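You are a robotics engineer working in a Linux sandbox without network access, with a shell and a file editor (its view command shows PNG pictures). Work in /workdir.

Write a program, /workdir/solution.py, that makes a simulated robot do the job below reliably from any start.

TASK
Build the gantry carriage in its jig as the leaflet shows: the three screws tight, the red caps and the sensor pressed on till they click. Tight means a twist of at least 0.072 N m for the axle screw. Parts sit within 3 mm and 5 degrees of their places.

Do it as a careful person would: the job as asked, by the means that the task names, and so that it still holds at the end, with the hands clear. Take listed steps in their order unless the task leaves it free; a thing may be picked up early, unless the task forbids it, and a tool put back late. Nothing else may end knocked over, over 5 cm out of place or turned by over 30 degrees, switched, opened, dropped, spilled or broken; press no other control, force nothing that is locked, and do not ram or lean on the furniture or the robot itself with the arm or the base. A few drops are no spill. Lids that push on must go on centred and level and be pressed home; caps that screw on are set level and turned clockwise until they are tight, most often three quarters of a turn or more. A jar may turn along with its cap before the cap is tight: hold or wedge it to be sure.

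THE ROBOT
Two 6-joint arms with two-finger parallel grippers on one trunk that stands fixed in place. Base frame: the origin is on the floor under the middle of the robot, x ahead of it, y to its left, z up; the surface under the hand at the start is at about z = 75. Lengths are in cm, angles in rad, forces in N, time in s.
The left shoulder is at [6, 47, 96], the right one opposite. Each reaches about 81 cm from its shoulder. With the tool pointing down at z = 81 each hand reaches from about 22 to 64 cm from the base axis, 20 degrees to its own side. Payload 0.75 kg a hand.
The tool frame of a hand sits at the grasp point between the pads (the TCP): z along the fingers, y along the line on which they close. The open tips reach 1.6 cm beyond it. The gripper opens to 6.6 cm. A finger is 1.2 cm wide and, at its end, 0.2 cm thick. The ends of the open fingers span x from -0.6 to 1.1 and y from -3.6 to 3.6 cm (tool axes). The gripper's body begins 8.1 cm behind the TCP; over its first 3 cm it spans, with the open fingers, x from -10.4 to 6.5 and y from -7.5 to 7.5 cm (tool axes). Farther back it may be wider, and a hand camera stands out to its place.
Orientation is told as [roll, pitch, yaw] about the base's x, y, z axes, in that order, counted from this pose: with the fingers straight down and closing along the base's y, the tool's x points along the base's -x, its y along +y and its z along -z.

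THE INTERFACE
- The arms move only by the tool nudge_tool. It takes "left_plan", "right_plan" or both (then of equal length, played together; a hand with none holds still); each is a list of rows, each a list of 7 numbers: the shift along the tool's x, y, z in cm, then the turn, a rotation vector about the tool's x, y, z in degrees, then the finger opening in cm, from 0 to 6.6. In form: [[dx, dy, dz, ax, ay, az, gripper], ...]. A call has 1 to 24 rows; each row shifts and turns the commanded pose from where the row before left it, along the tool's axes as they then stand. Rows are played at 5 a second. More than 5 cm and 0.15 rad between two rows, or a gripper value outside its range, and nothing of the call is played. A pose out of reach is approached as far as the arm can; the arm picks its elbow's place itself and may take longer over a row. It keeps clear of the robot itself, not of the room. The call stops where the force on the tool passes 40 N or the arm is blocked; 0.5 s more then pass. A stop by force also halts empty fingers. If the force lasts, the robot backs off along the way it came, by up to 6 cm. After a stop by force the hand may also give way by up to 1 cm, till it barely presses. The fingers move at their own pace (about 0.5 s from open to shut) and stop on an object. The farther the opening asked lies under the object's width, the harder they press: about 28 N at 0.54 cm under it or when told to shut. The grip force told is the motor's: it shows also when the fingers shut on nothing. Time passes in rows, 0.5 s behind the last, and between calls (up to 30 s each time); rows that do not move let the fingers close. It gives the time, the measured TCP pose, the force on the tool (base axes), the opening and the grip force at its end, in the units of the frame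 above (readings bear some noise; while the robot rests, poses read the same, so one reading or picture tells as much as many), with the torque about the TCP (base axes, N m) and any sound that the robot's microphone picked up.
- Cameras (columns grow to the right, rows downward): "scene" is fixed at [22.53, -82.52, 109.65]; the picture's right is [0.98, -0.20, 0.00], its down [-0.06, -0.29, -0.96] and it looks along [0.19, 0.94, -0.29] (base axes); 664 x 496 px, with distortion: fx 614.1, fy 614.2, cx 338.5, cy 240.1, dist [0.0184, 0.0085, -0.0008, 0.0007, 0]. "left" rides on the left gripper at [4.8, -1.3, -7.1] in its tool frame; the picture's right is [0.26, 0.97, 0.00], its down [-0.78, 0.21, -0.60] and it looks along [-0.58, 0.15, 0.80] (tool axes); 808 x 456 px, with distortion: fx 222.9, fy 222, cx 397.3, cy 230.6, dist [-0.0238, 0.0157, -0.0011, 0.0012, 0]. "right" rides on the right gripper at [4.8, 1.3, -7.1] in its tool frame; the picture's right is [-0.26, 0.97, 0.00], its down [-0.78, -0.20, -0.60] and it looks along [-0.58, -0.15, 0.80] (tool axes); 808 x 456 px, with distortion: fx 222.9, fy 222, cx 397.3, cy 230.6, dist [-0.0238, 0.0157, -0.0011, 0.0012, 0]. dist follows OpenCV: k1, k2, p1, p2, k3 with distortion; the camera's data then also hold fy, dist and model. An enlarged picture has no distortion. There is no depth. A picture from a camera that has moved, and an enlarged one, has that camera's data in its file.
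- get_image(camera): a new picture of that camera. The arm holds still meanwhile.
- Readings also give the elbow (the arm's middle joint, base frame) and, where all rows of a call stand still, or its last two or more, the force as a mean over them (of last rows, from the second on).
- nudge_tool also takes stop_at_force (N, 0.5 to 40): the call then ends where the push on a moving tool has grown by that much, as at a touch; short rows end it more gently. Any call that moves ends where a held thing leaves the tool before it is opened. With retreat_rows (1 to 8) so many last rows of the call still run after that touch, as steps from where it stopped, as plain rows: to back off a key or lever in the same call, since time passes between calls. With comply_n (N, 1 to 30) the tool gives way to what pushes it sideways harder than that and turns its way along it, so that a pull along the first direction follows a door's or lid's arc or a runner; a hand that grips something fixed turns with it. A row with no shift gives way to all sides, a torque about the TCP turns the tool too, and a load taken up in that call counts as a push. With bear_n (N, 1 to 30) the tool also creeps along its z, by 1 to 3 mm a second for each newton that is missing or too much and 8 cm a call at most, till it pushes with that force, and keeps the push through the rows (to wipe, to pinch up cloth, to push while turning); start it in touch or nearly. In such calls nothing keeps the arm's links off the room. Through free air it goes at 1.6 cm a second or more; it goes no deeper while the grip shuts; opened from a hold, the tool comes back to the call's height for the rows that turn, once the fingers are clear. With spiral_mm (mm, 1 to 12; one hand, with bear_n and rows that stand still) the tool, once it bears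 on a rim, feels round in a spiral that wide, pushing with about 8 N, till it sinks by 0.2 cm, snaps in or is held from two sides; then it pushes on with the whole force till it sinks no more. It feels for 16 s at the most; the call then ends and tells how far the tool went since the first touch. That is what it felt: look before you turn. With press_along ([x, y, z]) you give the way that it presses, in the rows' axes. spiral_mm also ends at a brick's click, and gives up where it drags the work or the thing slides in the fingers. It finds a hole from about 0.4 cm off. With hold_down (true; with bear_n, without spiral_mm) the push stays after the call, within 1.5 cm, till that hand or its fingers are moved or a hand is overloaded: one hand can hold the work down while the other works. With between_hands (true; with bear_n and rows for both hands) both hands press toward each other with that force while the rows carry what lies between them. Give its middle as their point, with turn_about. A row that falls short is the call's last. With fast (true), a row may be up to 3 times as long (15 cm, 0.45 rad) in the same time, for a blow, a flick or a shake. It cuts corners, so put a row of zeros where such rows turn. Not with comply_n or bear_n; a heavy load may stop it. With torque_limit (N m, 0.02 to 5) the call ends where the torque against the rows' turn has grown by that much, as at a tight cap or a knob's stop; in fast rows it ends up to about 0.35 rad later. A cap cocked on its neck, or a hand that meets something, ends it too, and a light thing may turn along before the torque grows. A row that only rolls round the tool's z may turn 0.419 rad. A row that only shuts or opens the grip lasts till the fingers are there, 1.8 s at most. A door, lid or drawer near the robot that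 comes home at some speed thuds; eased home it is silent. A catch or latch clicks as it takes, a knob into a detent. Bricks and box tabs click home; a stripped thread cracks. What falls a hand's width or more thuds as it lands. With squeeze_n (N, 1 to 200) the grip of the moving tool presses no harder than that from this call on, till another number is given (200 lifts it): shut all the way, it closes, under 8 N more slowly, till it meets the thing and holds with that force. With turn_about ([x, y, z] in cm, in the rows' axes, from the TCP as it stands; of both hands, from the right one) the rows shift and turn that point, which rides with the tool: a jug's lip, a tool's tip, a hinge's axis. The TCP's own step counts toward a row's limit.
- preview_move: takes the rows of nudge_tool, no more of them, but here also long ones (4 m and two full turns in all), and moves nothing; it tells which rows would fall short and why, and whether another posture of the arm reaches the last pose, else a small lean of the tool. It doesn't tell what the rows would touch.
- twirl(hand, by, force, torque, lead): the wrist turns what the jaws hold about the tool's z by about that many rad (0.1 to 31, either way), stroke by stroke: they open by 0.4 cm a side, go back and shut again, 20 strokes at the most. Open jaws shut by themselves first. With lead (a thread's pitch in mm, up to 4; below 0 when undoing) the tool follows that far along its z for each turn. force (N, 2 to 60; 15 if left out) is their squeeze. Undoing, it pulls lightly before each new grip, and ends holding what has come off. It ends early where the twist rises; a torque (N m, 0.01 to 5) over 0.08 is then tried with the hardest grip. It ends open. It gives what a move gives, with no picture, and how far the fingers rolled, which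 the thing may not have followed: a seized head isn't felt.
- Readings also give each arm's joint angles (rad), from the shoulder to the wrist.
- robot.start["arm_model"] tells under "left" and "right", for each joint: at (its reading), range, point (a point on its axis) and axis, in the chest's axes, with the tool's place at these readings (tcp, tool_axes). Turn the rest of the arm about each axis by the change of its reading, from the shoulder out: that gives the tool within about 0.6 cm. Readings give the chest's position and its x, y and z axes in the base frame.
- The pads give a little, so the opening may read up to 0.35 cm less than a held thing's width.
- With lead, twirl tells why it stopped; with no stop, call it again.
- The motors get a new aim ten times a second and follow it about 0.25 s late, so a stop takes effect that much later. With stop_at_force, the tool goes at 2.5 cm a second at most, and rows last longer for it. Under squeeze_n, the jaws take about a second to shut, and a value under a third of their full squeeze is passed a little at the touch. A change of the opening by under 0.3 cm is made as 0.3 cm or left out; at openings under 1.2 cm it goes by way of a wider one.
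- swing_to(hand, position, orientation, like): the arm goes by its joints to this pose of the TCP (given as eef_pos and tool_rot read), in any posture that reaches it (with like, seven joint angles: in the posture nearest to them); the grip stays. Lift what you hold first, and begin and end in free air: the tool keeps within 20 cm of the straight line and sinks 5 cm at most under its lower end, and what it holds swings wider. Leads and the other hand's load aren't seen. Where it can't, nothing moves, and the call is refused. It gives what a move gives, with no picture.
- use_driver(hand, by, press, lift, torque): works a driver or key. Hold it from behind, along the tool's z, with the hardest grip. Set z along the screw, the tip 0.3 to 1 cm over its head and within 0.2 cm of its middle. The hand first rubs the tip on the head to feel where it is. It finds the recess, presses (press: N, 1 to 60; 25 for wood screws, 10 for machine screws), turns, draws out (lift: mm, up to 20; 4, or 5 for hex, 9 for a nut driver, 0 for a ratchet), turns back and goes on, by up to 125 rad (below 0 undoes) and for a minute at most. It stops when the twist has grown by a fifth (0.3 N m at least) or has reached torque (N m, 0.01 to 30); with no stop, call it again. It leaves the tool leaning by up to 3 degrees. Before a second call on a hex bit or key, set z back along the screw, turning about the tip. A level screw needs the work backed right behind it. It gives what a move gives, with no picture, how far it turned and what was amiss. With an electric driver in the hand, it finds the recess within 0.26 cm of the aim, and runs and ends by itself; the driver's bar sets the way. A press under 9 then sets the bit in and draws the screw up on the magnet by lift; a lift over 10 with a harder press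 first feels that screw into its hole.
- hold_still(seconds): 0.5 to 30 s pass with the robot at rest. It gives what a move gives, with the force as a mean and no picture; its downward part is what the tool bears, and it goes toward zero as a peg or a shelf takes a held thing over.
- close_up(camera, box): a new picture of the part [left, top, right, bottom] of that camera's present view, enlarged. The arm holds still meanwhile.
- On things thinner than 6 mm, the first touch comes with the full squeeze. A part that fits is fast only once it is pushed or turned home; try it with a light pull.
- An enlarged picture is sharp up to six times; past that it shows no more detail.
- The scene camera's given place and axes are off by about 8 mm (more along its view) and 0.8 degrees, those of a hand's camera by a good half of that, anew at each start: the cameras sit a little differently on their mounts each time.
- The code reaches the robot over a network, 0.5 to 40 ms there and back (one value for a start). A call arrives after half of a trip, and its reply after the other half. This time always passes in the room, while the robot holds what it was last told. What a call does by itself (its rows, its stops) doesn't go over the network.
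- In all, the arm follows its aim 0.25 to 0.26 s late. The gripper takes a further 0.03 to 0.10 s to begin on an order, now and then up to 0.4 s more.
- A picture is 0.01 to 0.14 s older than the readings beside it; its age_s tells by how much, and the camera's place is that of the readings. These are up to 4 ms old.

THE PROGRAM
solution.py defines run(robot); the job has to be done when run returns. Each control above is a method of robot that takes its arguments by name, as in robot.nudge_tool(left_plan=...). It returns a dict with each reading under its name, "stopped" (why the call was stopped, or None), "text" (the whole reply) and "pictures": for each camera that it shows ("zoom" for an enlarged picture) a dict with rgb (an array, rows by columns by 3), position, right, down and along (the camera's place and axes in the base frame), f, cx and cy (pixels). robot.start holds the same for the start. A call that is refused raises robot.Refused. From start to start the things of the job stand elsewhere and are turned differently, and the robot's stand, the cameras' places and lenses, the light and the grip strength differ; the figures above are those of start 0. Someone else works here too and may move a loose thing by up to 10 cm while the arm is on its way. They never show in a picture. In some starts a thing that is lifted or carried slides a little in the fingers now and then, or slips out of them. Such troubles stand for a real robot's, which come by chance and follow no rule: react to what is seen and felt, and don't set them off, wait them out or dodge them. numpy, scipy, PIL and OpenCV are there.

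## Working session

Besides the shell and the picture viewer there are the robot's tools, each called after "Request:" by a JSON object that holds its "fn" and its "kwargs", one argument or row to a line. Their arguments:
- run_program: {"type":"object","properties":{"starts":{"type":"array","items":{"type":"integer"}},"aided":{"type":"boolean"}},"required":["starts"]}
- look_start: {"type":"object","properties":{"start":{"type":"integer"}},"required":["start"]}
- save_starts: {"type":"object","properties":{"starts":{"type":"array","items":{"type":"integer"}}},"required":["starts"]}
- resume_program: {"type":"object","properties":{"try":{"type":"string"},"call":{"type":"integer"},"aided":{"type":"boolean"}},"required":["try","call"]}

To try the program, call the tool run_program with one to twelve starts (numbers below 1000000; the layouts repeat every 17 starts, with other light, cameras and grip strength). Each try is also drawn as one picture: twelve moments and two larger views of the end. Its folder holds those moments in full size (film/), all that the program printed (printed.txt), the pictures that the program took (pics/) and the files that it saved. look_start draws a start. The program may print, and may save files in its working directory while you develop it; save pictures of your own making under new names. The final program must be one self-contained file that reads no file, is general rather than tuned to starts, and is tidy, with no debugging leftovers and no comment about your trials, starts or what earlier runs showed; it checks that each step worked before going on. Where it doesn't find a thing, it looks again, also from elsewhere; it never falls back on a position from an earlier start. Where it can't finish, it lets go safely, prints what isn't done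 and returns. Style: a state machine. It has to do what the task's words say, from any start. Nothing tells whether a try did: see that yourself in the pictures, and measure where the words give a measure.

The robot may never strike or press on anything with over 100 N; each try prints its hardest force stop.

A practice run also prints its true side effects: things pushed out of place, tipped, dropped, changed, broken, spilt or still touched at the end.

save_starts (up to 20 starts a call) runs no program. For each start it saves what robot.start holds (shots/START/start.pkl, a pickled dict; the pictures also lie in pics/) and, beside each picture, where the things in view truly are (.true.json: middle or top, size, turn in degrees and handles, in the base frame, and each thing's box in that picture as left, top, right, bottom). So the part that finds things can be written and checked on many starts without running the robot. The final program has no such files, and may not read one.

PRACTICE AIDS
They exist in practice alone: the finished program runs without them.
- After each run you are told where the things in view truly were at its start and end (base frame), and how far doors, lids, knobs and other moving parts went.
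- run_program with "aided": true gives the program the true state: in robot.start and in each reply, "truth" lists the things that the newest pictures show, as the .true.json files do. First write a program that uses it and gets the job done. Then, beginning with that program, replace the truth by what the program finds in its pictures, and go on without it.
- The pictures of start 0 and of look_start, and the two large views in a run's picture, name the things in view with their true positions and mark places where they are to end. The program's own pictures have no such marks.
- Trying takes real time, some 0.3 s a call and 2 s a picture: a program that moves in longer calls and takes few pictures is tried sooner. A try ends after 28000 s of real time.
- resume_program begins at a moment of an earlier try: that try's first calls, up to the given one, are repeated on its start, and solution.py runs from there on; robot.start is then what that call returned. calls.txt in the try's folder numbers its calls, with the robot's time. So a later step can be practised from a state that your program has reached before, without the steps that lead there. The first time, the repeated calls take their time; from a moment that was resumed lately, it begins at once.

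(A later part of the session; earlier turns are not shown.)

```bash
cd /workdir/dev; wc -l src/*.py; cat src/00* src/10* src/20* src/25*
```

```text
   178 src/10_geometry.py
   159 src/20_shapes.py
    82 src/25_kinds.py
   248 src/30_pictures.py
   203 src/40_hand.py
    59 src/50_calibration.py
   165 src/60_bench.py
    92 src/65_room.py
    94 src/70_plan.py
    97 src/75_wrench.py
    79 src/80_survey.py
    34 src/85_steps.py
   496 src/90_assembly.py
  1986 total
"""Builds the gantry carriage in its jig, step by step as the leaflet shows.

The hands first survey the bench and calibrate themselves on the jig. Every part then goes through
one state machine: find it, plan a grasp, pick it, fit it and inspect the result. Parts that lie
the wrong way up or out of the fitting hand's reach are set down once more on the way.
Lengths are in cm, angles in rad, forces in N. A pose is a 4 x 4 matrix.
"""
import itertools
from collections import Counter
from contextlib import suppress
from dataclasses import dataclass, field, replace
from enum import Enum, auto
from functools import cached_property

import cv2
import numpy as np
from scipy import ndimage
from scipy.optimize import least_squares, minimize
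from scipy.spatial import ConvexHull
from scipy.spatial.transform import Rotation

deg = np.radians
norm = np.linalg.norm
UP = np.array([0.0, 0.0, 1.0])
BENCH_TOP = 75.0


class Trouble(Exception):
    """A step did not work out; the state machine decides what to try next."""


# ------------------------------------------------------------------------------------------ poses

def turn(axis, angle):
    """Pose that turns about coordinate axis 0, 1 or 2; an array of angles gives an array of poses."""
    angle = np.asarray(angle, float)
    pose = np.tile(np.eye(4), angle.shape + (1, 1))
    i, j = (axis + 1) % 3, (axis + 2) % 3
    pose[..., i, i] = pose[..., j, j] = np.cos(angle)
    pose[..., j, i] = np.sin(angle)
    pose[..., i, j] = -np.sin(angle)
    return pose


def shift(offset):
    offset = np.asarray(offset, float)
    pose = np.tile(np.eye(4), offset.shape[:-1] + (1, 1))
    pose[..., :3, 3] = offset
    return pose


def origin(pose):
    return pose[..., :3, 3]


def moved_to(pose, point):
    return shift(point - origin(pose)) @ pose


def lifted(pose, height):
    return shift(np.multiply.outer(height, UP)) @ pose


def invert(pose):
    return np.linalg.inv(pose)


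def apply(pose, points):
    """Points carried by a pose; with an array of poses, a row of points for each."""
    points = np.asarray(points, float)
    carried = points @ np.swapaxes(pose[..., :3, :3], -1, -2)
    return carried + (origin(pose) if points.ndim == 1 else origin(pose)[..., None, :])


def from_twist(twist):
    """Pose from a rotation vector followed by a shift."""
    pose = shift(twist[3:])
    pose[:3, :3] = Rotation.from_rotvec(twist[:3]).as_matrix()
    return pose


def to_twist(pose):
    return np.concatenate([Rotation.from_matrix(pose[..., :3, :3]).as_rotvec(), origin(pose)], -1)


def heading(vector):
    return np.arctan2(vector[..., 1], vector[..., 0])


def angle_between(a, b):
    return np.arctan2(norm(np.cross(a, b), axis=-1), (a * b).sum(-1))


def spread(angles, lengths):
    """Standard deviations of a twist: three angles in degrees and three lengths."""
    return np.r_[deg(np.broadcast_to(angles, 3)), np.broadcast_to(lengths, 3)]


def pointing(yaw, pitch=0.0, roll=0.0):
    """Tool attitude: fingers down, swung forward by pitch about the closing line, turned by yaw."""
    return turn(2, yaw) @ turn(0, roll) @ turn(1, np.pi - np.asarray(pitch))


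# ------------------------------------------------------------------------------------- kinematics

class Linkage:
    """The six joints of one arm. The side is +1 for the left arm and -1 for the right."""
    UPPER, CRANK, FORE, HAND = np.hypot(30.0, 6.0), np.arctan2(6.0, 30.0), 30.0, 19.97
    LOWEST = np.array([-1.2, -1.5, 0.62, -2.0, 0.33, -2.88])
    HIGHEST = np.array([1.6, 1.16, 2.75, 2.0, 2.08, 2.88])

    def __init__(self, side):
        self.sign = -side
        self.shoulder = np.array([6.0, 47.0 * side, 96.0])

    def frames(self, q):
        """The frame behind each joint, then that of the tool."""
        q = np.moveaxis(np.asarray(q), -1, 0)
        waist = shift(self.shoulder) @ turn(2, self.sign * q[0])
        upper = waist @ turn(1, q[1])
        fore = upper @ shift([6.0, 0.0, 30.0]) @ turn(1, q[2])
        wrist = fore @ shift(self.FORE * UP) @ turn(2, self.sign * q[3])
        bent = wrist @ turn(1, q[4])
        rolled = bent @ turn(2, self.sign * q[5])
        return waist, upper, fore, wrist, bent, rolled, rolled @ shift(self.HAND * UP)

    def pose(self, q):
        return self.frames(q)[-1]

    def steps(self, postures):
        """The twists from each posture's tool pose to the next, in the tool's axes."""
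        poses = self.pose(postures)
        return to_twist(invert(poses[:-1]) @ poses[1:])

    def jacobian(self, q, point):
        """How the joints turn the tool (rows 0 to 2) and move a point riding on it (rows 3 to 5)."""
        frames = self.frames(q)[:6]
        axes = np.array([f[:3, k] * (self.sign if k == 2 else 1) for f, k in zip(frames, (2, 1, 1, 2, 1, 2))])
        return np.vstack([axes.T, np.cross(axes, point - origin(np.array(frames))).T])

    def solve(self, pose):
        """Joint angles for a pose, or NaN where the arm is too short."""
        wrist = origin(pose) - self.HAND * pose[..., :3, 2] - self.shoulder
        cosine = ((wrist ** 2).sum(-1) - self.UPPER ** 2 - self.FORE ** 2) / (2 * self.UPPER * self.FORE)
        bend = np.arccos(np.where(abs(cosine) < 1, cosine, np.nan))
        lean = (np.arctan2(norm(wrist[..., :2], axis=-1), wrist[..., 2])
                - np.arctan2(self.FORE * np.sin(bend), self.UPPER + self.FORE * np.cos(bend)))
        rest = turn(1, -lean - bend) @ turn(2, -heading(wrist)) @ pose
        return np.stack([self.sign * heading(wrist), lean - self.CRANK, bend + self.CRANK,
                         self.sign * heading(rest[..., :3, 2]), np.arccos(np.clip(rest[..., 2, 2], -1, 1)),
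                         self.sign * np.arctan2(rest[..., 2, 1], -rest[..., 2, 0])], -1)

    def raised(self, q, height):
        """The posture with the tool so much higher, leaning outward where the arm would be too short."""
        pose = self.pose(q)
        outward = turn(2, heading(origin(pose) - self.shoulder))
        leans = outward @ turn(1, -deg(np.arange(40))) @ invert(outward)
        postures = self.solve(moved_to(leans @ pose, origin(pose) + height * UP))
        return postures[np.argmax(postures[:, 2] > min(q[2], self.LOWEST[2]) - 0.01)]

    def strain(self, q):
        """How awkward a posture is: small when easy, infinite when out of range."""
        margin = np.minimum(q - self.LOWEST, self.HIGHEST - q)
        with np.errstate(invalid='ignore'):
            inside = (margin > 0).all(-1)
        tight = np.clip(1 - margin / [0.2, 0.1, 0.5, 1.2, 0.3, 0.15], 0, None) ** 2 @ [1, 1, 2.5, 2, 1, 0.5]
        return np.where(inside, tight + 0.05 * q[..., 5] ** 2, np.inf)

    def load(self, q):
        """Rough torque of the arm's own weight about each joint, in N m."""
        elbow, wrist, tool = (origin(self.frames(q)[k]) for k in (2, 3, 6))
        torque = np.zeros(6)
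        for point, weight, joints in (((self.shoulder + elbow) / 2, 8, 2), ((elbow + wrist) / 2, 8, 3),
                                      (0.6 * wrist + 0.4 * tool, 9, 6)):
            torque[:joints] -= weight * self.jacobian(q, point)[5, :joints] / 100
        return torque


# ----------------------------------------------------------------------------------------- shapes

# Colour step from the outside to the inside of an edge; 'any' takes a step of whatever colour.
EDGE_COLOURS = dict(purple=(0, -0.9, 0.9), warm=(0.7, 0, -0.7), red=(0.8, -0.8, 0), blue=(0, -0.8, 0.8),
                    light=(0.35, 0.35, 0.35), dark=(-0.35, -0.35, -0.35), any=(0, 0, 0))


def circle(radius, z, centre=(0, 0), corners=32):
    a = np.arange(corners) * 2 * np.pi / corners
    return np.c_[centre[0] + radius * np.cos(a), centre[1] + radius * np.sin(a), np.full(corners, z)]


def oblong(length, width, z, radius=0.0, centre=(0, 0)):
    arc = np.linspace(0, np.pi / 2, 5 if radius else 1)
    corners = [np.c_[sx * (length / 2 - radius) + radius * np.cos(arc + k * np.pi / 2),
                     sy * (width / 2 - radius) + radius * np.sin(arc + k * np.pi / 2)]
               for k, (sx, sy) in enumerate(((1, 1), (-1, 1), (-1, -1), (1, -1)))]
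    return np.c_[np.vstack(corners) + centre, np.full(4 * len(arc), z)]


def lathe(profile, centre=(0, 0), corners=32):
    return np.vstack([circle(radius, z, centre, corners) for radius, z in profile])


def slab(length, width, bottom, top, radius=0.0, bevel=0.0, centre=(0, 0)):
    levels = ((bevel, bottom), (0, bottom + bevel), (0, top - bevel), (bevel, top))
    return np.unique(np.vstack([oblong(length - 2 * inset, width - 2 * inset, z, max(radius - inset, 0), centre)
                                for inset, z in levels]), axis=0)


class Shape:
    """Convex solids and flat outlines on them, each with the colour step that shows at its edges.

    A bore is a prism along z, given by its corners, that can be seen through. The solids of a plain shape do not
    stand out against each other. Blur tells how far an edge may show beside its place.
    """

    def __init__(self, solids, outlines=(), bore=None, plain=False, blur=0.01):
        self.bore, self.plain, self.blur = bore, plain, blur
        self.solids = [points for points, _ in solids]
        self.points = np.vstack(self.solids)
        self.planes, edges = [], []
        for points, colour in solids:
            hull = ConvexHull(points)
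            self.planes.append(np.unique(hull.equations.round(5), axis=0))
            normals = hull.equations[:, :3]
            for face, k in itertools.product(range(len(normals) if colour else 0), range(3)):
                other = hull.neighbors[face, k]
                if other > face and normals[face] @ normals[other] < 0.99999:
                    ends = points[np.delete(hull.simplices[face], k)]
                    edges.append([*ends, normals[face], normals[other], normals[face] + normals[other],
                                  EDGE_COLOURS[colour]])
        for points, colour in outlines:
            following = np.roll(points, -1, 0)
            normal = np.cross(points, following).sum(0)
            normal /= norm(normal)
            edges += [[a, b, normal, np.zeros(3), np.cross(b - a, normal), EDGE_COLOURS[colour]]
                      for a, b in zip(points, following)]
        edges = np.array(edges, float).reshape(-1, 6, 3).transpose(1, 0, 2)
        self.start, self.end, self.face, self.other_face, self.outward, self.colour = edges

    def hides(self, eye, points, margin=-0.015):
        """Which of the points lie behind one of the solids, grown by the margin."""
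        hidden = np.zeros(len(points), bool)
        for planes in self.planes:
            slope = (points - eye) @ planes[:, :3].T
            crossing = (margin - planes[:, :3] @ eye - planes[:, 3]) / np.where(abs(slope) < 1e-9, 1e-9, slope)
            enter, leave = np.where(slope < 0, crossing, 0).max(1), np.where(slope >= 0, crossing, 9).min(1)
            hidden |= (enter < leave) & (enter < 1 - 0.12 / norm(points - eye, axis=1))
        if self.bore is not None:
            mouth = points + (eye - points) * ((self.bore[0, 2] - points[:, 2]) / (eye[2] - points[:, 2]))[:, None]
            sides = ConvexHull(self.bore[:, :2]).equations
            hidden &= (np.stack([mouth, points])[..., :2] @ sides[:, :2].T + sides[:, 2]).max((0, 2)) > 0.002
        return hidden

    def visible_edges(self, eye, gap):
        """Edge points an angle apart as seen from the eye, with their direction, outward side and colour."""
        sight = eye - (self.start + self.end) / 2
        distance = norm(sight, axis=1)
        grazing = 0.12 * distance * ~self.other_face.any(1)
        shown = np.flatnonzero(((self.face * sight).sum(1) > grazing) != ((self.other_face * sight).sum(1) > 0))
        along = self.end - self.start
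        lengths = (norm(np.cross(along, sight), axis=1) / distance ** 2)[shown]
        marks = np.arange(gap / 2, lengths.sum(), gap)
        k = np.searchsorted(np.cumsum(lengths), marks)
        edge = shown[k]
        points = self.end[edge] - ((np.cumsum(lengths)[k] - marks) / lengths[k])[:, None] * along[edge]
        keep = ~self.hides(eye, points)
        if self.plain:
            keep &= ~(self.other_face[edge].any(1) & self.hides(eye, 2 * (points + 0.1 * self.outward[edge]) - eye))
        return points[keep], along[edge][keep], self.outward[edge][keep], self.colour[edge][keep]


def tube(shape, bore, corners=32, outlines=()):
    """A hollow part as it shows against any background, with both rims of its bore, which tell its tilt."""
    rims = [circle(bore, z, corners=corners) for z in (0.08, shape.points[:, 2].max() - 0.08)]
    return Shape([(solid, 'any') for solid in shape.solids], [(rim, 'any') for rim in rims] + list(outlines), rims[1])


# The jig's frame lies on the bench under its middle, with x towards the pair of posts.
POSTS = ((3.6, 4.2), (3.6, -4.2), (-3.6, 0.0))
BASE_TOP, POST_TOP = 1.35, 4.5
PINS, STUD = ((-2.0, 3.8), (-2.0, -3.8)), (3.8, 0.0)
PLATE_TOP, PIN_FOOT, PIN_TOP, STUD_TOP = 0.6, 0.8, 3.1, 1.3

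JIG = Shape([(slab(14.4, 16.4, 0, 0.57, 0.6, 0.04), 'dark'), (slab(11, 13, 0.57, BASE_TOP, 0.75, 0.05), None)]
            + [(slab(*size, 0.57, 1.2, 0, 0.1, (sx * x, sy * y)), 'warm')
               for size, x, y in (((0.8, 2.0), 5.93, 4.7), ((2.0, 0.8), 3.7, 6.93)) for sx in (1, -1) for sy in (1, -1)]
            + [(lathe([(0.5, BASE_TOP), (0.5, POST_TOP - 0.1), (0.4, POST_TOP)], post), 'any') for post in POSTS],
            [(oblong(11, 13, BASE_TOP, 0.75), 'purple'), (oblong(1.1, 4.4, BASE_TOP + 0.01, 0, (0.6, 0)), 'light')])

ROUND_SPACER_SHAPE = Shape([(lathe([(0.74, 0), (0.8, 0.06), (0.8, 0.94), (0.74, 1)]), None)],
                           [(circle(0.8, 0.945), 'light'), (circle(0.52, 0.92), 'dark')])
HEX_SPACER_SHAPE = Shape([(lathe([(0.92, 0), (0.98, 0.05), (0.98, 0.95), (0.92, 1)], corners=6), None)],
                         [(circle(0.98, 0.955, corners=6), 'warm'), (circle(0.52, 0.92, corners=6), 'dark')])
BEARING = [(circle(1.15, 1.1), 'dark'), (circle(0.73, 1.1), 'light')]
WHEEL_SHAPE = Shape([(lathe([(1.61, 0), (1.95, 0.3), (1.95, 0.8), (1.61, 1.1)]), 'light')], BEARING)
PLATE_SHAPE = Shape([(slab(10.4, 12.4, 0, PLATE_TOP, 0.7, 0.04), None),
               (slab(2.4, 3.6, 0.5, 2.6, 0.25, 0.1, (0.2, 0)), 'dark'), (slab(0.7, 1.3, 0.55, STUD_TOP, 0, 0.08, STUD), 'warm')]
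              + [(lathe(profile, pin), 'any') for pin in PINS for profile in (
                  [(0.4, PIN_FOOT), (0.4, PIN_TOP - 0.12), (0.28, PIN_TOP)], [(0.6, PLATE_TOP), (0.6, PIN_FOOT)])],
              [(oblong(10.3, 12.3, PLATE_TOP, 0.65), 'light')] + [(circle(0.35, PLATE_TOP, post), 'any') for post in POSTS])
SHANK, HEAD = [(0.18, 0), (0.25, 0.1), (0.25, 1.2)], [(0.455, 1.2), (0.455, 1.41), (0.435, 1.53), (0.365, 1.6)]
SCREW_SHAPE = Shape([(lathe(profile, corners=16), 'any') for profile in (SHANK, HEAD)],
                    [(circle(radius, 1.6, corners=16), 'any') for radius in (0.275, 0.365)])
SCREW_RINGS = lathe(SHANK + HEAD + [(0.275, 1.601), (0.01, 1.601)], corners=16).reshape(-1, 16, 3)
SCREW_FACETS = np.stack([SCREW_RINGS[:-1], np.roll(SCREW_RINGS[:-1], -1, 1), np.roll(SCREW_RINGS[1:], -1, 1),
                         SCREW_RINGS[1:]], 2).reshape(-1, 4, 3)
IDLER_SHAPE = Shape([(lathe([(1.2, 0), (1.2, 0.1), (1.05, 0.2)]), 'blue'), (lathe([(1.05, 0.2), (1.05, 1.2)]), None),
               (lathe([(1.05, 1.2), (1.2, 1.3), (1.2, 1.4)]), 'blue')], [(circle(0.5, 1.4), 'dark')])
CAP_SHAPE = Shape([(lathe([(0.67, 0), (0.7, 0.03), (0.7, 0.98), (0.58, 1.1)]), 'red')])
SENSOR_SHAPE = Shape([(slab(1.56, 2.76, 0, 0.98, 0, 0.05), 'dark')]
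                     + [(slab(1.56, 0.87, 0.93, 2.16, 0, 0.05, (0, y)), 'dark') for y in (0.945, -0.945)],
                     [(circle(0.14, 2.17, (0, y), 12), 'red') for y in (0.945, -0.945)], plain=True, blur=0.06)

# The stand with its two drivers and the screw bar are not needed, but they are in the way.
STAND_SHAPE = Shape([(solid, None) for solid in (
    slab(6.9, 19, 0, 7), slab(3.7, 3.9, 12, 22.4, centre=(-0.3, 4.25)), slab(6.6, 0.9, 12, 13, centre=(-0.3, 4.25)),
    lathe([(1.3, 10), (1.3, 12)], (-0.1, 4.2), 12), lathe([(1.4, 10), (1.4, 19.3)], (0, -4), 12))])
BAR_SHAPE = Shape([(slab(3.2, 12.5, 0, 1.7), None), (slab(2, 15.6, 0, 0.3), None)])
JIG_FITTINGS = ((STAND_SHAPE, shift([12.0, -25.0, 0])), (BAR_SHAPE, shift([3.0, -20.5, 0])))

TIP = np.array([0.38, 0.0, 1.65])  # middle between the ends of the fingers, in the tool frame
TIP_HALF_WIDTH = 0.49


def finger_section(depth, opening):
    """Corners of one finger's cross-section, so far behind its end."""
    taper = min(depth, 7.5)
    xs = (TIP[0] - TIP_HALF_WIDTH - 0.36 * taper, TIP[0] + TIP_HALF_WIDTH + 0.2 * taper)
    ys = (opening / 2 + 0.097 * taper, opening / 2 + min(0.16 + 0.447 * depth, 3.0))
    return np.array([(x, y, TIP[2] - depth) for x in xs for y in ys])


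def fingers(opening, length=9.5):
    finger = np.vstack([finger_section(min(depth, length), opening) for depth in (0, 6.4, 9.5)])
    return Shape([(finger, 'dark'), (finger * [1, -1, 1], 'dark')])


# ------------------------------------------------------------------------------------------ parts

@dataclass
class Grasp:
    """A pose of the tool in a part's frame, the part's width there and what speaks against it."""
    pose: np.ndarray
    width: float
    cost: float


def pinches(centre, width, reach, pitches, yaws=(0,), offsets=(0,)):
    """Grasps whose fingertips go so far beyond a point of the part, from several directions (degrees)."""
    return [Grasp(shift(centre) @ pointing(deg(yaw), deg(pitch)) @ shift([offset, 0, reach] - TIP), width, abs(offset))
            for yaw, pitch, offset in itertools.product(yaws, pitches, offsets)]


@dataclass(eq=False)
class Kind:
    """A sort of part. Its frame lies in the middle of its underside, as it sits in the carriage."""
    name: str
    shape: Shape
    colour: str
    folds: int  # how often it looks the same in a turn about its axis
    grasps: list
    tips: tuple = (0,)  # the ways it is found lying, in degrees about its y axis
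    rests: tuple = (0,)  # the ways it may be set down
    close_shape: Shape = None  # what shows of it from close by, off the mat
    clicks: bool = False
    least_score: float = 0.62  # how well a picture must match for it to count as found

    def __post_init__(self):
        self.close_shape = self.close_shape or self.shape
        self.symmetries = turn(2, np.arange(self.folds) * 2 * np.pi / self.folds)
        self.middle = self.shape.points[:, 2].max() / 2 * UP
        self.radius = norm(self.shape.points - self.middle, axis=1).max()

    def lying(self, place, yaw, tip):
        """Its pose with the middle over a place on the bench."""
        pose = turn(1, deg(tip)) @ shift(-self.middle)
        return shift(place - apply(pose, self.shape.points)[:, 2].min() * UP) @ turn(2, yaw) @ pose

    def guesses(self, place, yaw):
        """The ways it may lie at a place, of which the first has this yaw."""
        turns = {SCREW: 12, SENSOR: 20}.get(self) or {ROUND: 1, 6: 3}.get(self.folds, 8)
        yaws = yaw + np.arange(turns) * 2 * np.pi / turns / (6 if self.folds == 6 else 1)
        return [self.lying(place, yaw, tip) for yaw in yaws for tip in self.tips]


ROUND = 24
LEANS = range(-45, 46, 5)
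ROUND_SPACER = Kind('round spacer', ROUND_SPACER_SHAPE, 'grey', ROUND, pinches((0, 0, 0.62), 1.6, 0.27, LEANS),
                    close_shape=tube(ROUND_SPACER_SHAPE, 0.52))
HEX_SPACER = Kind('hexagon spacer', HEX_SPACER_SHAPE, 'yellow', 6, pinches((0, 0, 0.62), 1.7, 0.27, LEANS),
                  close_shape=tube(HEX_SPACER_SHAPE, 0.52, 6))
WHEEL = Kind('guide wheel', WHEEL_SHAPE, 'grey', ROUND, pinches((0, 0, 0.6), 3.9, 0.32, LEANS),
             close_shape=tube(WHEEL_SHAPE, 0.52, outlines=BEARING))
PLATE = Kind('tool plate', PLATE_SHAPE, 'grey', 1, pinches((0.2, 0, 1.7), 3.6, 0.5, LEANS, (0, 180))
             + pinches((0.2, 0, 1.7), 2.4, 0.5, LEANS, (90, 270)))
SCREW = Kind('axle screw', SCREW_SHAPE, 'grey', ROUND,
             pinches((0, 0, 1.34), 0.9, 0.22, range(-110, 111, 5), offsets=(-0.16, 0, 0.16)), (78, 115), (78,))
IDLER = Kind('belt idler', IDLER_SHAPE, 'blue', ROUND, pinches((0, 0, 0.9), 2.4, 0.4, LEANS),
             close_shape=tube(IDLER_SHAPE, 0.42))
CAP = Kind('idler cap', CAP_SHAPE, 'red', ROUND, pinches((0, 0, 0.7), 1.4, 0.3, LEANS), clicks=True)
SENSOR = Kind('home sensor', SENSOR_SHAPE, 'black', 2, pinches((0, 0, 1.2), 2.8, 0.35, range(-120, 121, 10))
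              + [Grasp(shift([0, y, 1.1]) @ turn(1, deg(side)) @ grasp.pose, 2.2, 0.5) for y in (-0.85, 0.85)
                 for side in (-90, 90) for grasp in pinches((0, 0, 0), 2.2, 0.3, LEANS, (90, 270))], (90, 0), (90, 0),
              clicks=True, least_score=0.45)
KINDS = (ROUND_SPACER, HEX_SPACER, WHEEL, PLATE, SCREW, IDLER, CAP, SENSOR)


@dataclass(eq=False)
class Part:
    kind: Kind
    pose: np.ndarray
    fitted: bool = False
    failed_grasps: list = field(default_factory=list)  # tool poses

    @property
    def middle(self):
        return apply(self.pose, self.kind.middle)

cat: 'src/00*': No such file or directory
```

```bash
cd /workdir/dev; cat src/65* src/70*
```

```text
# ------------------------------------------------------------------------------------------- room

def cloud(points, beside, below):
    """Points with the room that each needs sideways and underneath."""
    return np.c_[points, np.full((len(points), 2), (beside, below))]


def lattice(*spans):
    return np.array(list(itertools.product(*(np.linspace(a, b, 2 + int((b - a) / 2.6)) for a, b in spans))))


def gripper_cloud(hand, opening):
    """The surface of a hand's fingers, body and camera in its tool frame."""
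    layers = []
    for depth in (0, 0.3, 0.7, 1.2, 1.8, 2.5, 3.3, 4.2, 5.2, 6.3, 7.5, 8.7):
        corners = finger_section(depth, opening)
        corners[1::2, 1] += np.interp(depth, (1.5, 3.5), (0, 0.5))
        finger = np.vstack([corners, (corners[:2] + corners[2:]) / 2])
        layers.append(cloud(np.vstack([finger, finger * [1, -1, 1]]), min(0.12 + 0.1 * depth, 0.7),
                            min(0.15 * depth - 0.05, 0.7)))
    camera = apply(hand.nominal_mount, lattice((-2.8, 2.8), (-2.1, 2.1), (-2.4, 0)))
    body = np.vstack([lattice((-3.5, 3), (-7.5, 7.5), (-10.6, -8.1)), lattice((-10.4, 6.5), (-2.5, 2.5), (-10.6, -8.1))])
    return np.vstack(layers + [cloud(camera, 0.6, 0.8), cloud(body, 0.7, 0.9), cloud(np.outer((-15, -20), UP), 5, 5)])


class Relief:
    """The room between the things: for every height, the distance to the nearest thing that stands higher."""
    CORNER, CELL = np.array([-4.0, -62.0]), 0.25
    FAR_SIDE = 34  # beyond this the other arm is parked

    def __init__(self, bench, without=None):
        self.level = bench.level
        x, y = np.meshgrid(np.arange(self.CORNER[0], Carving.CORNER[0]), np.arange(-61.5, 62), indexing='ij')
        robot = np.where((abs(abs(y) - 47) < 12) & (x < 14), 22.0, 10.5)
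        heights = np.kron(np.vstack([robot, bench.carving.heights(bench.things())]), np.ones((4, 4)))
        solids = [apply(pose, solid) for shape, pose in bench.things(without) for solid in shape.solids]
        known = np.zeros_like(heights)
        for solid in sorted(solids, key=lambda solid: solid[:, 2].max()):
            corners = 16 * ((solid[:, :2] - self.CORNER) / self.CELL - 0.5)
            cv2.fillConvexPoly(known, cv2.convexHull(corners[:, ::-1].round().astype(np.int32)),
                               round(solid[:, 2].max() - self.level, 1), cv2.LINE_8, 4)
        heights = np.maximum(heights, known)
        self.heights = np.unique(heights)
        self.distances = np.array([np.zeros(heights.shape, np.float32)] + [
            cv2.distanceTransform((heights <= height).astype(np.uint8), cv2.DIST_L2, 5) for height in self.heights])

    def distance(self, points):
        i, j = (np.clip((points[..., k] - self.CORNER[k]) / self.CELL, 0, self.distances.shape[k + 1] - 1).astype(int)
                for k in (0, 1))
        return self.CELL * self.distances[np.searchsorted(self.heights, points[..., 2] - self.level), i, j]

    def room(self, hand, postures, surface, slack=0.0):
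        """How much farther the hand and its forearm could go sideways in each posture; below 0 they may touch."""
        _, _, elbow, wrist, _, _, tool = hand.arm.frames(postures)
        forearm = np.stack([(1 - k) * origin(wrist) + k * origin(elbow) for k in (0.2, 0.4, 0.6)], -2)
        points = np.concatenate([apply(tool, surface[:, :3]), forearm], -2)
        beside, below = np.vstack([surface[:, 3:], np.full((3, 2), 5.0)]).T[:, None] + np.reshape(slack, (-1, 1))
        points[..., 2] -= below
        return (np.minimum(self.distance(points), self.FAR_SIDE + hand.side * points[..., 1]) - beside).min(-1)

    def route(self, hand, target, surface):
        """A short and low way to a posture that keeps clear of everything, and the stride to take it with."""
        ends = np.array([hand.posture, target])
        least = min(0, *self.room(hand, ends, surface)) - 0.13

        def corners(postures):
            return apply(hand.arm.pose(postures), np.array([TIP, [-10, 0, -8]]))

        def free(starts, stops, count):
            path = np.linspace(starts, stops, count + 2)[1:-1].reshape(-1, 6)
            from_ends = norm(corners(path)[:, None] - corners(ends), axis=3).max(2).min(1)
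            room = self.room(hand, path, surface, np.clip(0.3 * from_ends - 0.5, 0, slack))
            return (room.reshape(count, -1) >= least).all(0)

        sideways = np.vstack([np.zeros(3), circle(7, 0, corners=8), circle(16, 0, corners=8)])
        offsets = (sideways + np.outer((0, 2.5, 5, 9, 14, 20, 26), UP)[:, None]).reshape(-1, 3)
        for slack, stride in ((1.6, 3.5), (0.5, 1.2)):
            exits = [np.clip(hand.arm.solve(shift(offsets) @ hand.arm.pose(end)), hand.arm.LOWEST, hand.arm.HIGHEST)
                     for end in ends]
            exits = [near[np.isfinite(near).all(1)] for near in exits]
            first, second = (near[free(end, near, 16)] for end, near in zip(ends, exits))
            ways = np.stack(np.broadcast_arrays(ends[0], first[:, None], second, ends[1]), 2).reshape(-1, 4, 6)
            ways = ways[norm(np.diff(corners(ways)[:, :, 0], axis=1), axis=2).sum(1).argsort()]
            for batch in np.split(ways, range(20, len(ways), 200)):
                for count in (1, 4, 12):
                    batch = batch[free(batch[:, 1], batch[:, 2], count)]
                for way in batch:
                    if free(way[1], way[2], 80):
                        return way[1:], stride
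        raise Trouble(f'the {hand.name} hand has no free way')


# --------------------------------------------------------------------------------------- planning

GAP = 0.9  # how much wider than a part the fingers open
HOVER = 3.0
RELAY_COST = 6.0


@dataclass
class Move:
    """One carrying of a part: by which hand and grasp, from which pose to which."""
    hand: Hand
    part: Part
    grasp: Grasp
    source: np.ndarray
    target: np.ndarray
    final: bool
    cost: float


def grasp_costs(hand, relief, kind, pose, rise, precise=False):
    """What speaks against holding a part at this pose, for each of its symmetries and grasps."""
    tools = pose @ kind.symmetries[:, None] @ np.array([grasp.pose for grasp in kind.grasps])
    costs = np.full(tools.shape[:2], np.inf)
    widths = np.array([grasp.width for grasp in kind.grasps])
    for width in np.unique(widths):
        chosen = (widths == width) & (abs(tools[..., 2, 1]) < 0.52) & (tools[..., 2, 2] < -0.57)
        tool = tools[chosen]
        postures = hand.arm.solve(tool)
        cost = np.maximum(hand.arm.strain(postures), hand.arm.strain(hand.arm.solve(lifted(tool, rise))))
        cost += 0.4 * (angle_between(tool[:, :3, 2], -UP) / deg(30)) ** 2 + 30 * tool[:, 2, 1] ** 2
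        cost += np.clip(norm((origin(tool) - hand.arm.shoulder)[:, :2], axis=1) / 15 - 3.3, 0, None) ** 2
        sight = apply(tool, TIP) - origin(tool @ hand.nominal_mount)
        cost += (0.8 if precise else 0.2) * (angle_between(sight, -UP) / deg(30)) ** 2
        reached = np.isfinite(cost)
        if reached.any():
            room = relief.room(hand, postures[reached], gripper_cloud(hand, width + GAP))
            cost[reached] += np.where(room < 0, np.inf, 3 * np.clip(1 - room / 1.1, 0, 1) ** 2)
        costs[chosen] = np.where(reached, cost, np.inf)
    return costs + [grasp.cost for grasp in kind.grasps]


def pressing_grasp(hands, relief, kind, seat):
    """The hand, the opening and the tool's pose in the part's frame with which to press a part into its seat."""
    opening = {CAP: 0.0, SENSOR: 1.7}.get(kind, 1.25)
    grasps = [grasp for lean in LEANS
              for grasp in pinches(2 * kind.middle, opening - GAP, 0, [lean], offsets=[-0.35 * np.sign(lean)])]
    costs = np.array([grasp_costs(hand, relief, replace(kind, grasps=grasps), lifted(seat, 0.2), HOVER) for hand in hands])
    costs += np.abs(LEANS) / 8
    if not np.isfinite(costs.min()):
        raise Trouble(f'no hand has room to press the {kind.name}')
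    h, symmetry, g = np.unravel_index(costs.argmin(), costs.shape)
    return hands[h], opening, kind.symmetries[symmetry] @ grasps[g].pose


def free_places(relief, kind, count=10):
    """Places on the bench, well apart, where there is room to set a part down."""
    places = lattice((26, 56), (-36, 36), (relief.level + 0.2,) * 2)[::2]
    merit = np.minimum(relief.distance(places) - kind.radius, 5) - 0.02 * abs(places[:, 1])
    merit[relief.distance(places) < kind.radius + 1.5] = -np.inf
    for _ in range(count):
        if np.isfinite(merit.max()):
            place = places[merit.argmax()]
            merit[norm(places - place, axis=1) < 7] = -np.inf
            yield place - 0.2 * UP


def plan_move(hands, relief, part, seat, lead_in, relays):
    """The first move of the cheapest way to bring a part to its seat, if allowed by way of other places."""
    kind = part.kind

    def costs_at(pose, rise=HOVER, precise=False):
        return np.array([grasp_costs(hand, relief, kind, pose, rise, precise) for hand in hands])

    poses, costs, rest = [seat], [costs_at(seat, lead_in + 1.5, True)], np.zeros(1)
    if relays:
        for place, tip in itertools.product(free_places(relief, kind), kind.rests):
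            for yaw in np.arange(0, 360, 30) if tip else np.arange(0, 360 / kind.folds, 20):
                poses.append(kind.lying(place, deg(yaw), tip))
                costs.append(costs_at(poses[-1]))
        rest = np.r_[0, np.full(len(poses) - 1, np.inf)]
    least = np.array(costs).min(2)
    for _ in range(2 * relays):
        onward = (least + rest[:, None, None]).min(0)
        rest[1:] = RELAY_COST + (least[1:] + onward).min((1, 2))
    picking = costs_at(lifted(part.pose, relief.level - apply(part.pose, kind.shape.points)[:, 2].min()))
    for failed in part.failed_grasps:
        tools = part.pose @ kind.symmetries[:, None] @ np.array([grasp.pose for grasp in kind.grasps])
        picking += 2.5 * np.exp(-3 * ((tools - failed)[..., :3, :3] ** 2).sum((2, 3)))
    totals = picking.min(1) + least + rest[:, None, None]
    node, h, g = np.unravel_index(totals.argmin(), totals.shape)
    return Move(hands[h], part, kind.grasps[g], part.pose @ kind.symmetries[picking[h, :, g].argmin()],
                poses[node] @ kind.symmetries[costs[node][h, :, g].argmin()], node == 0, totals.min())
```

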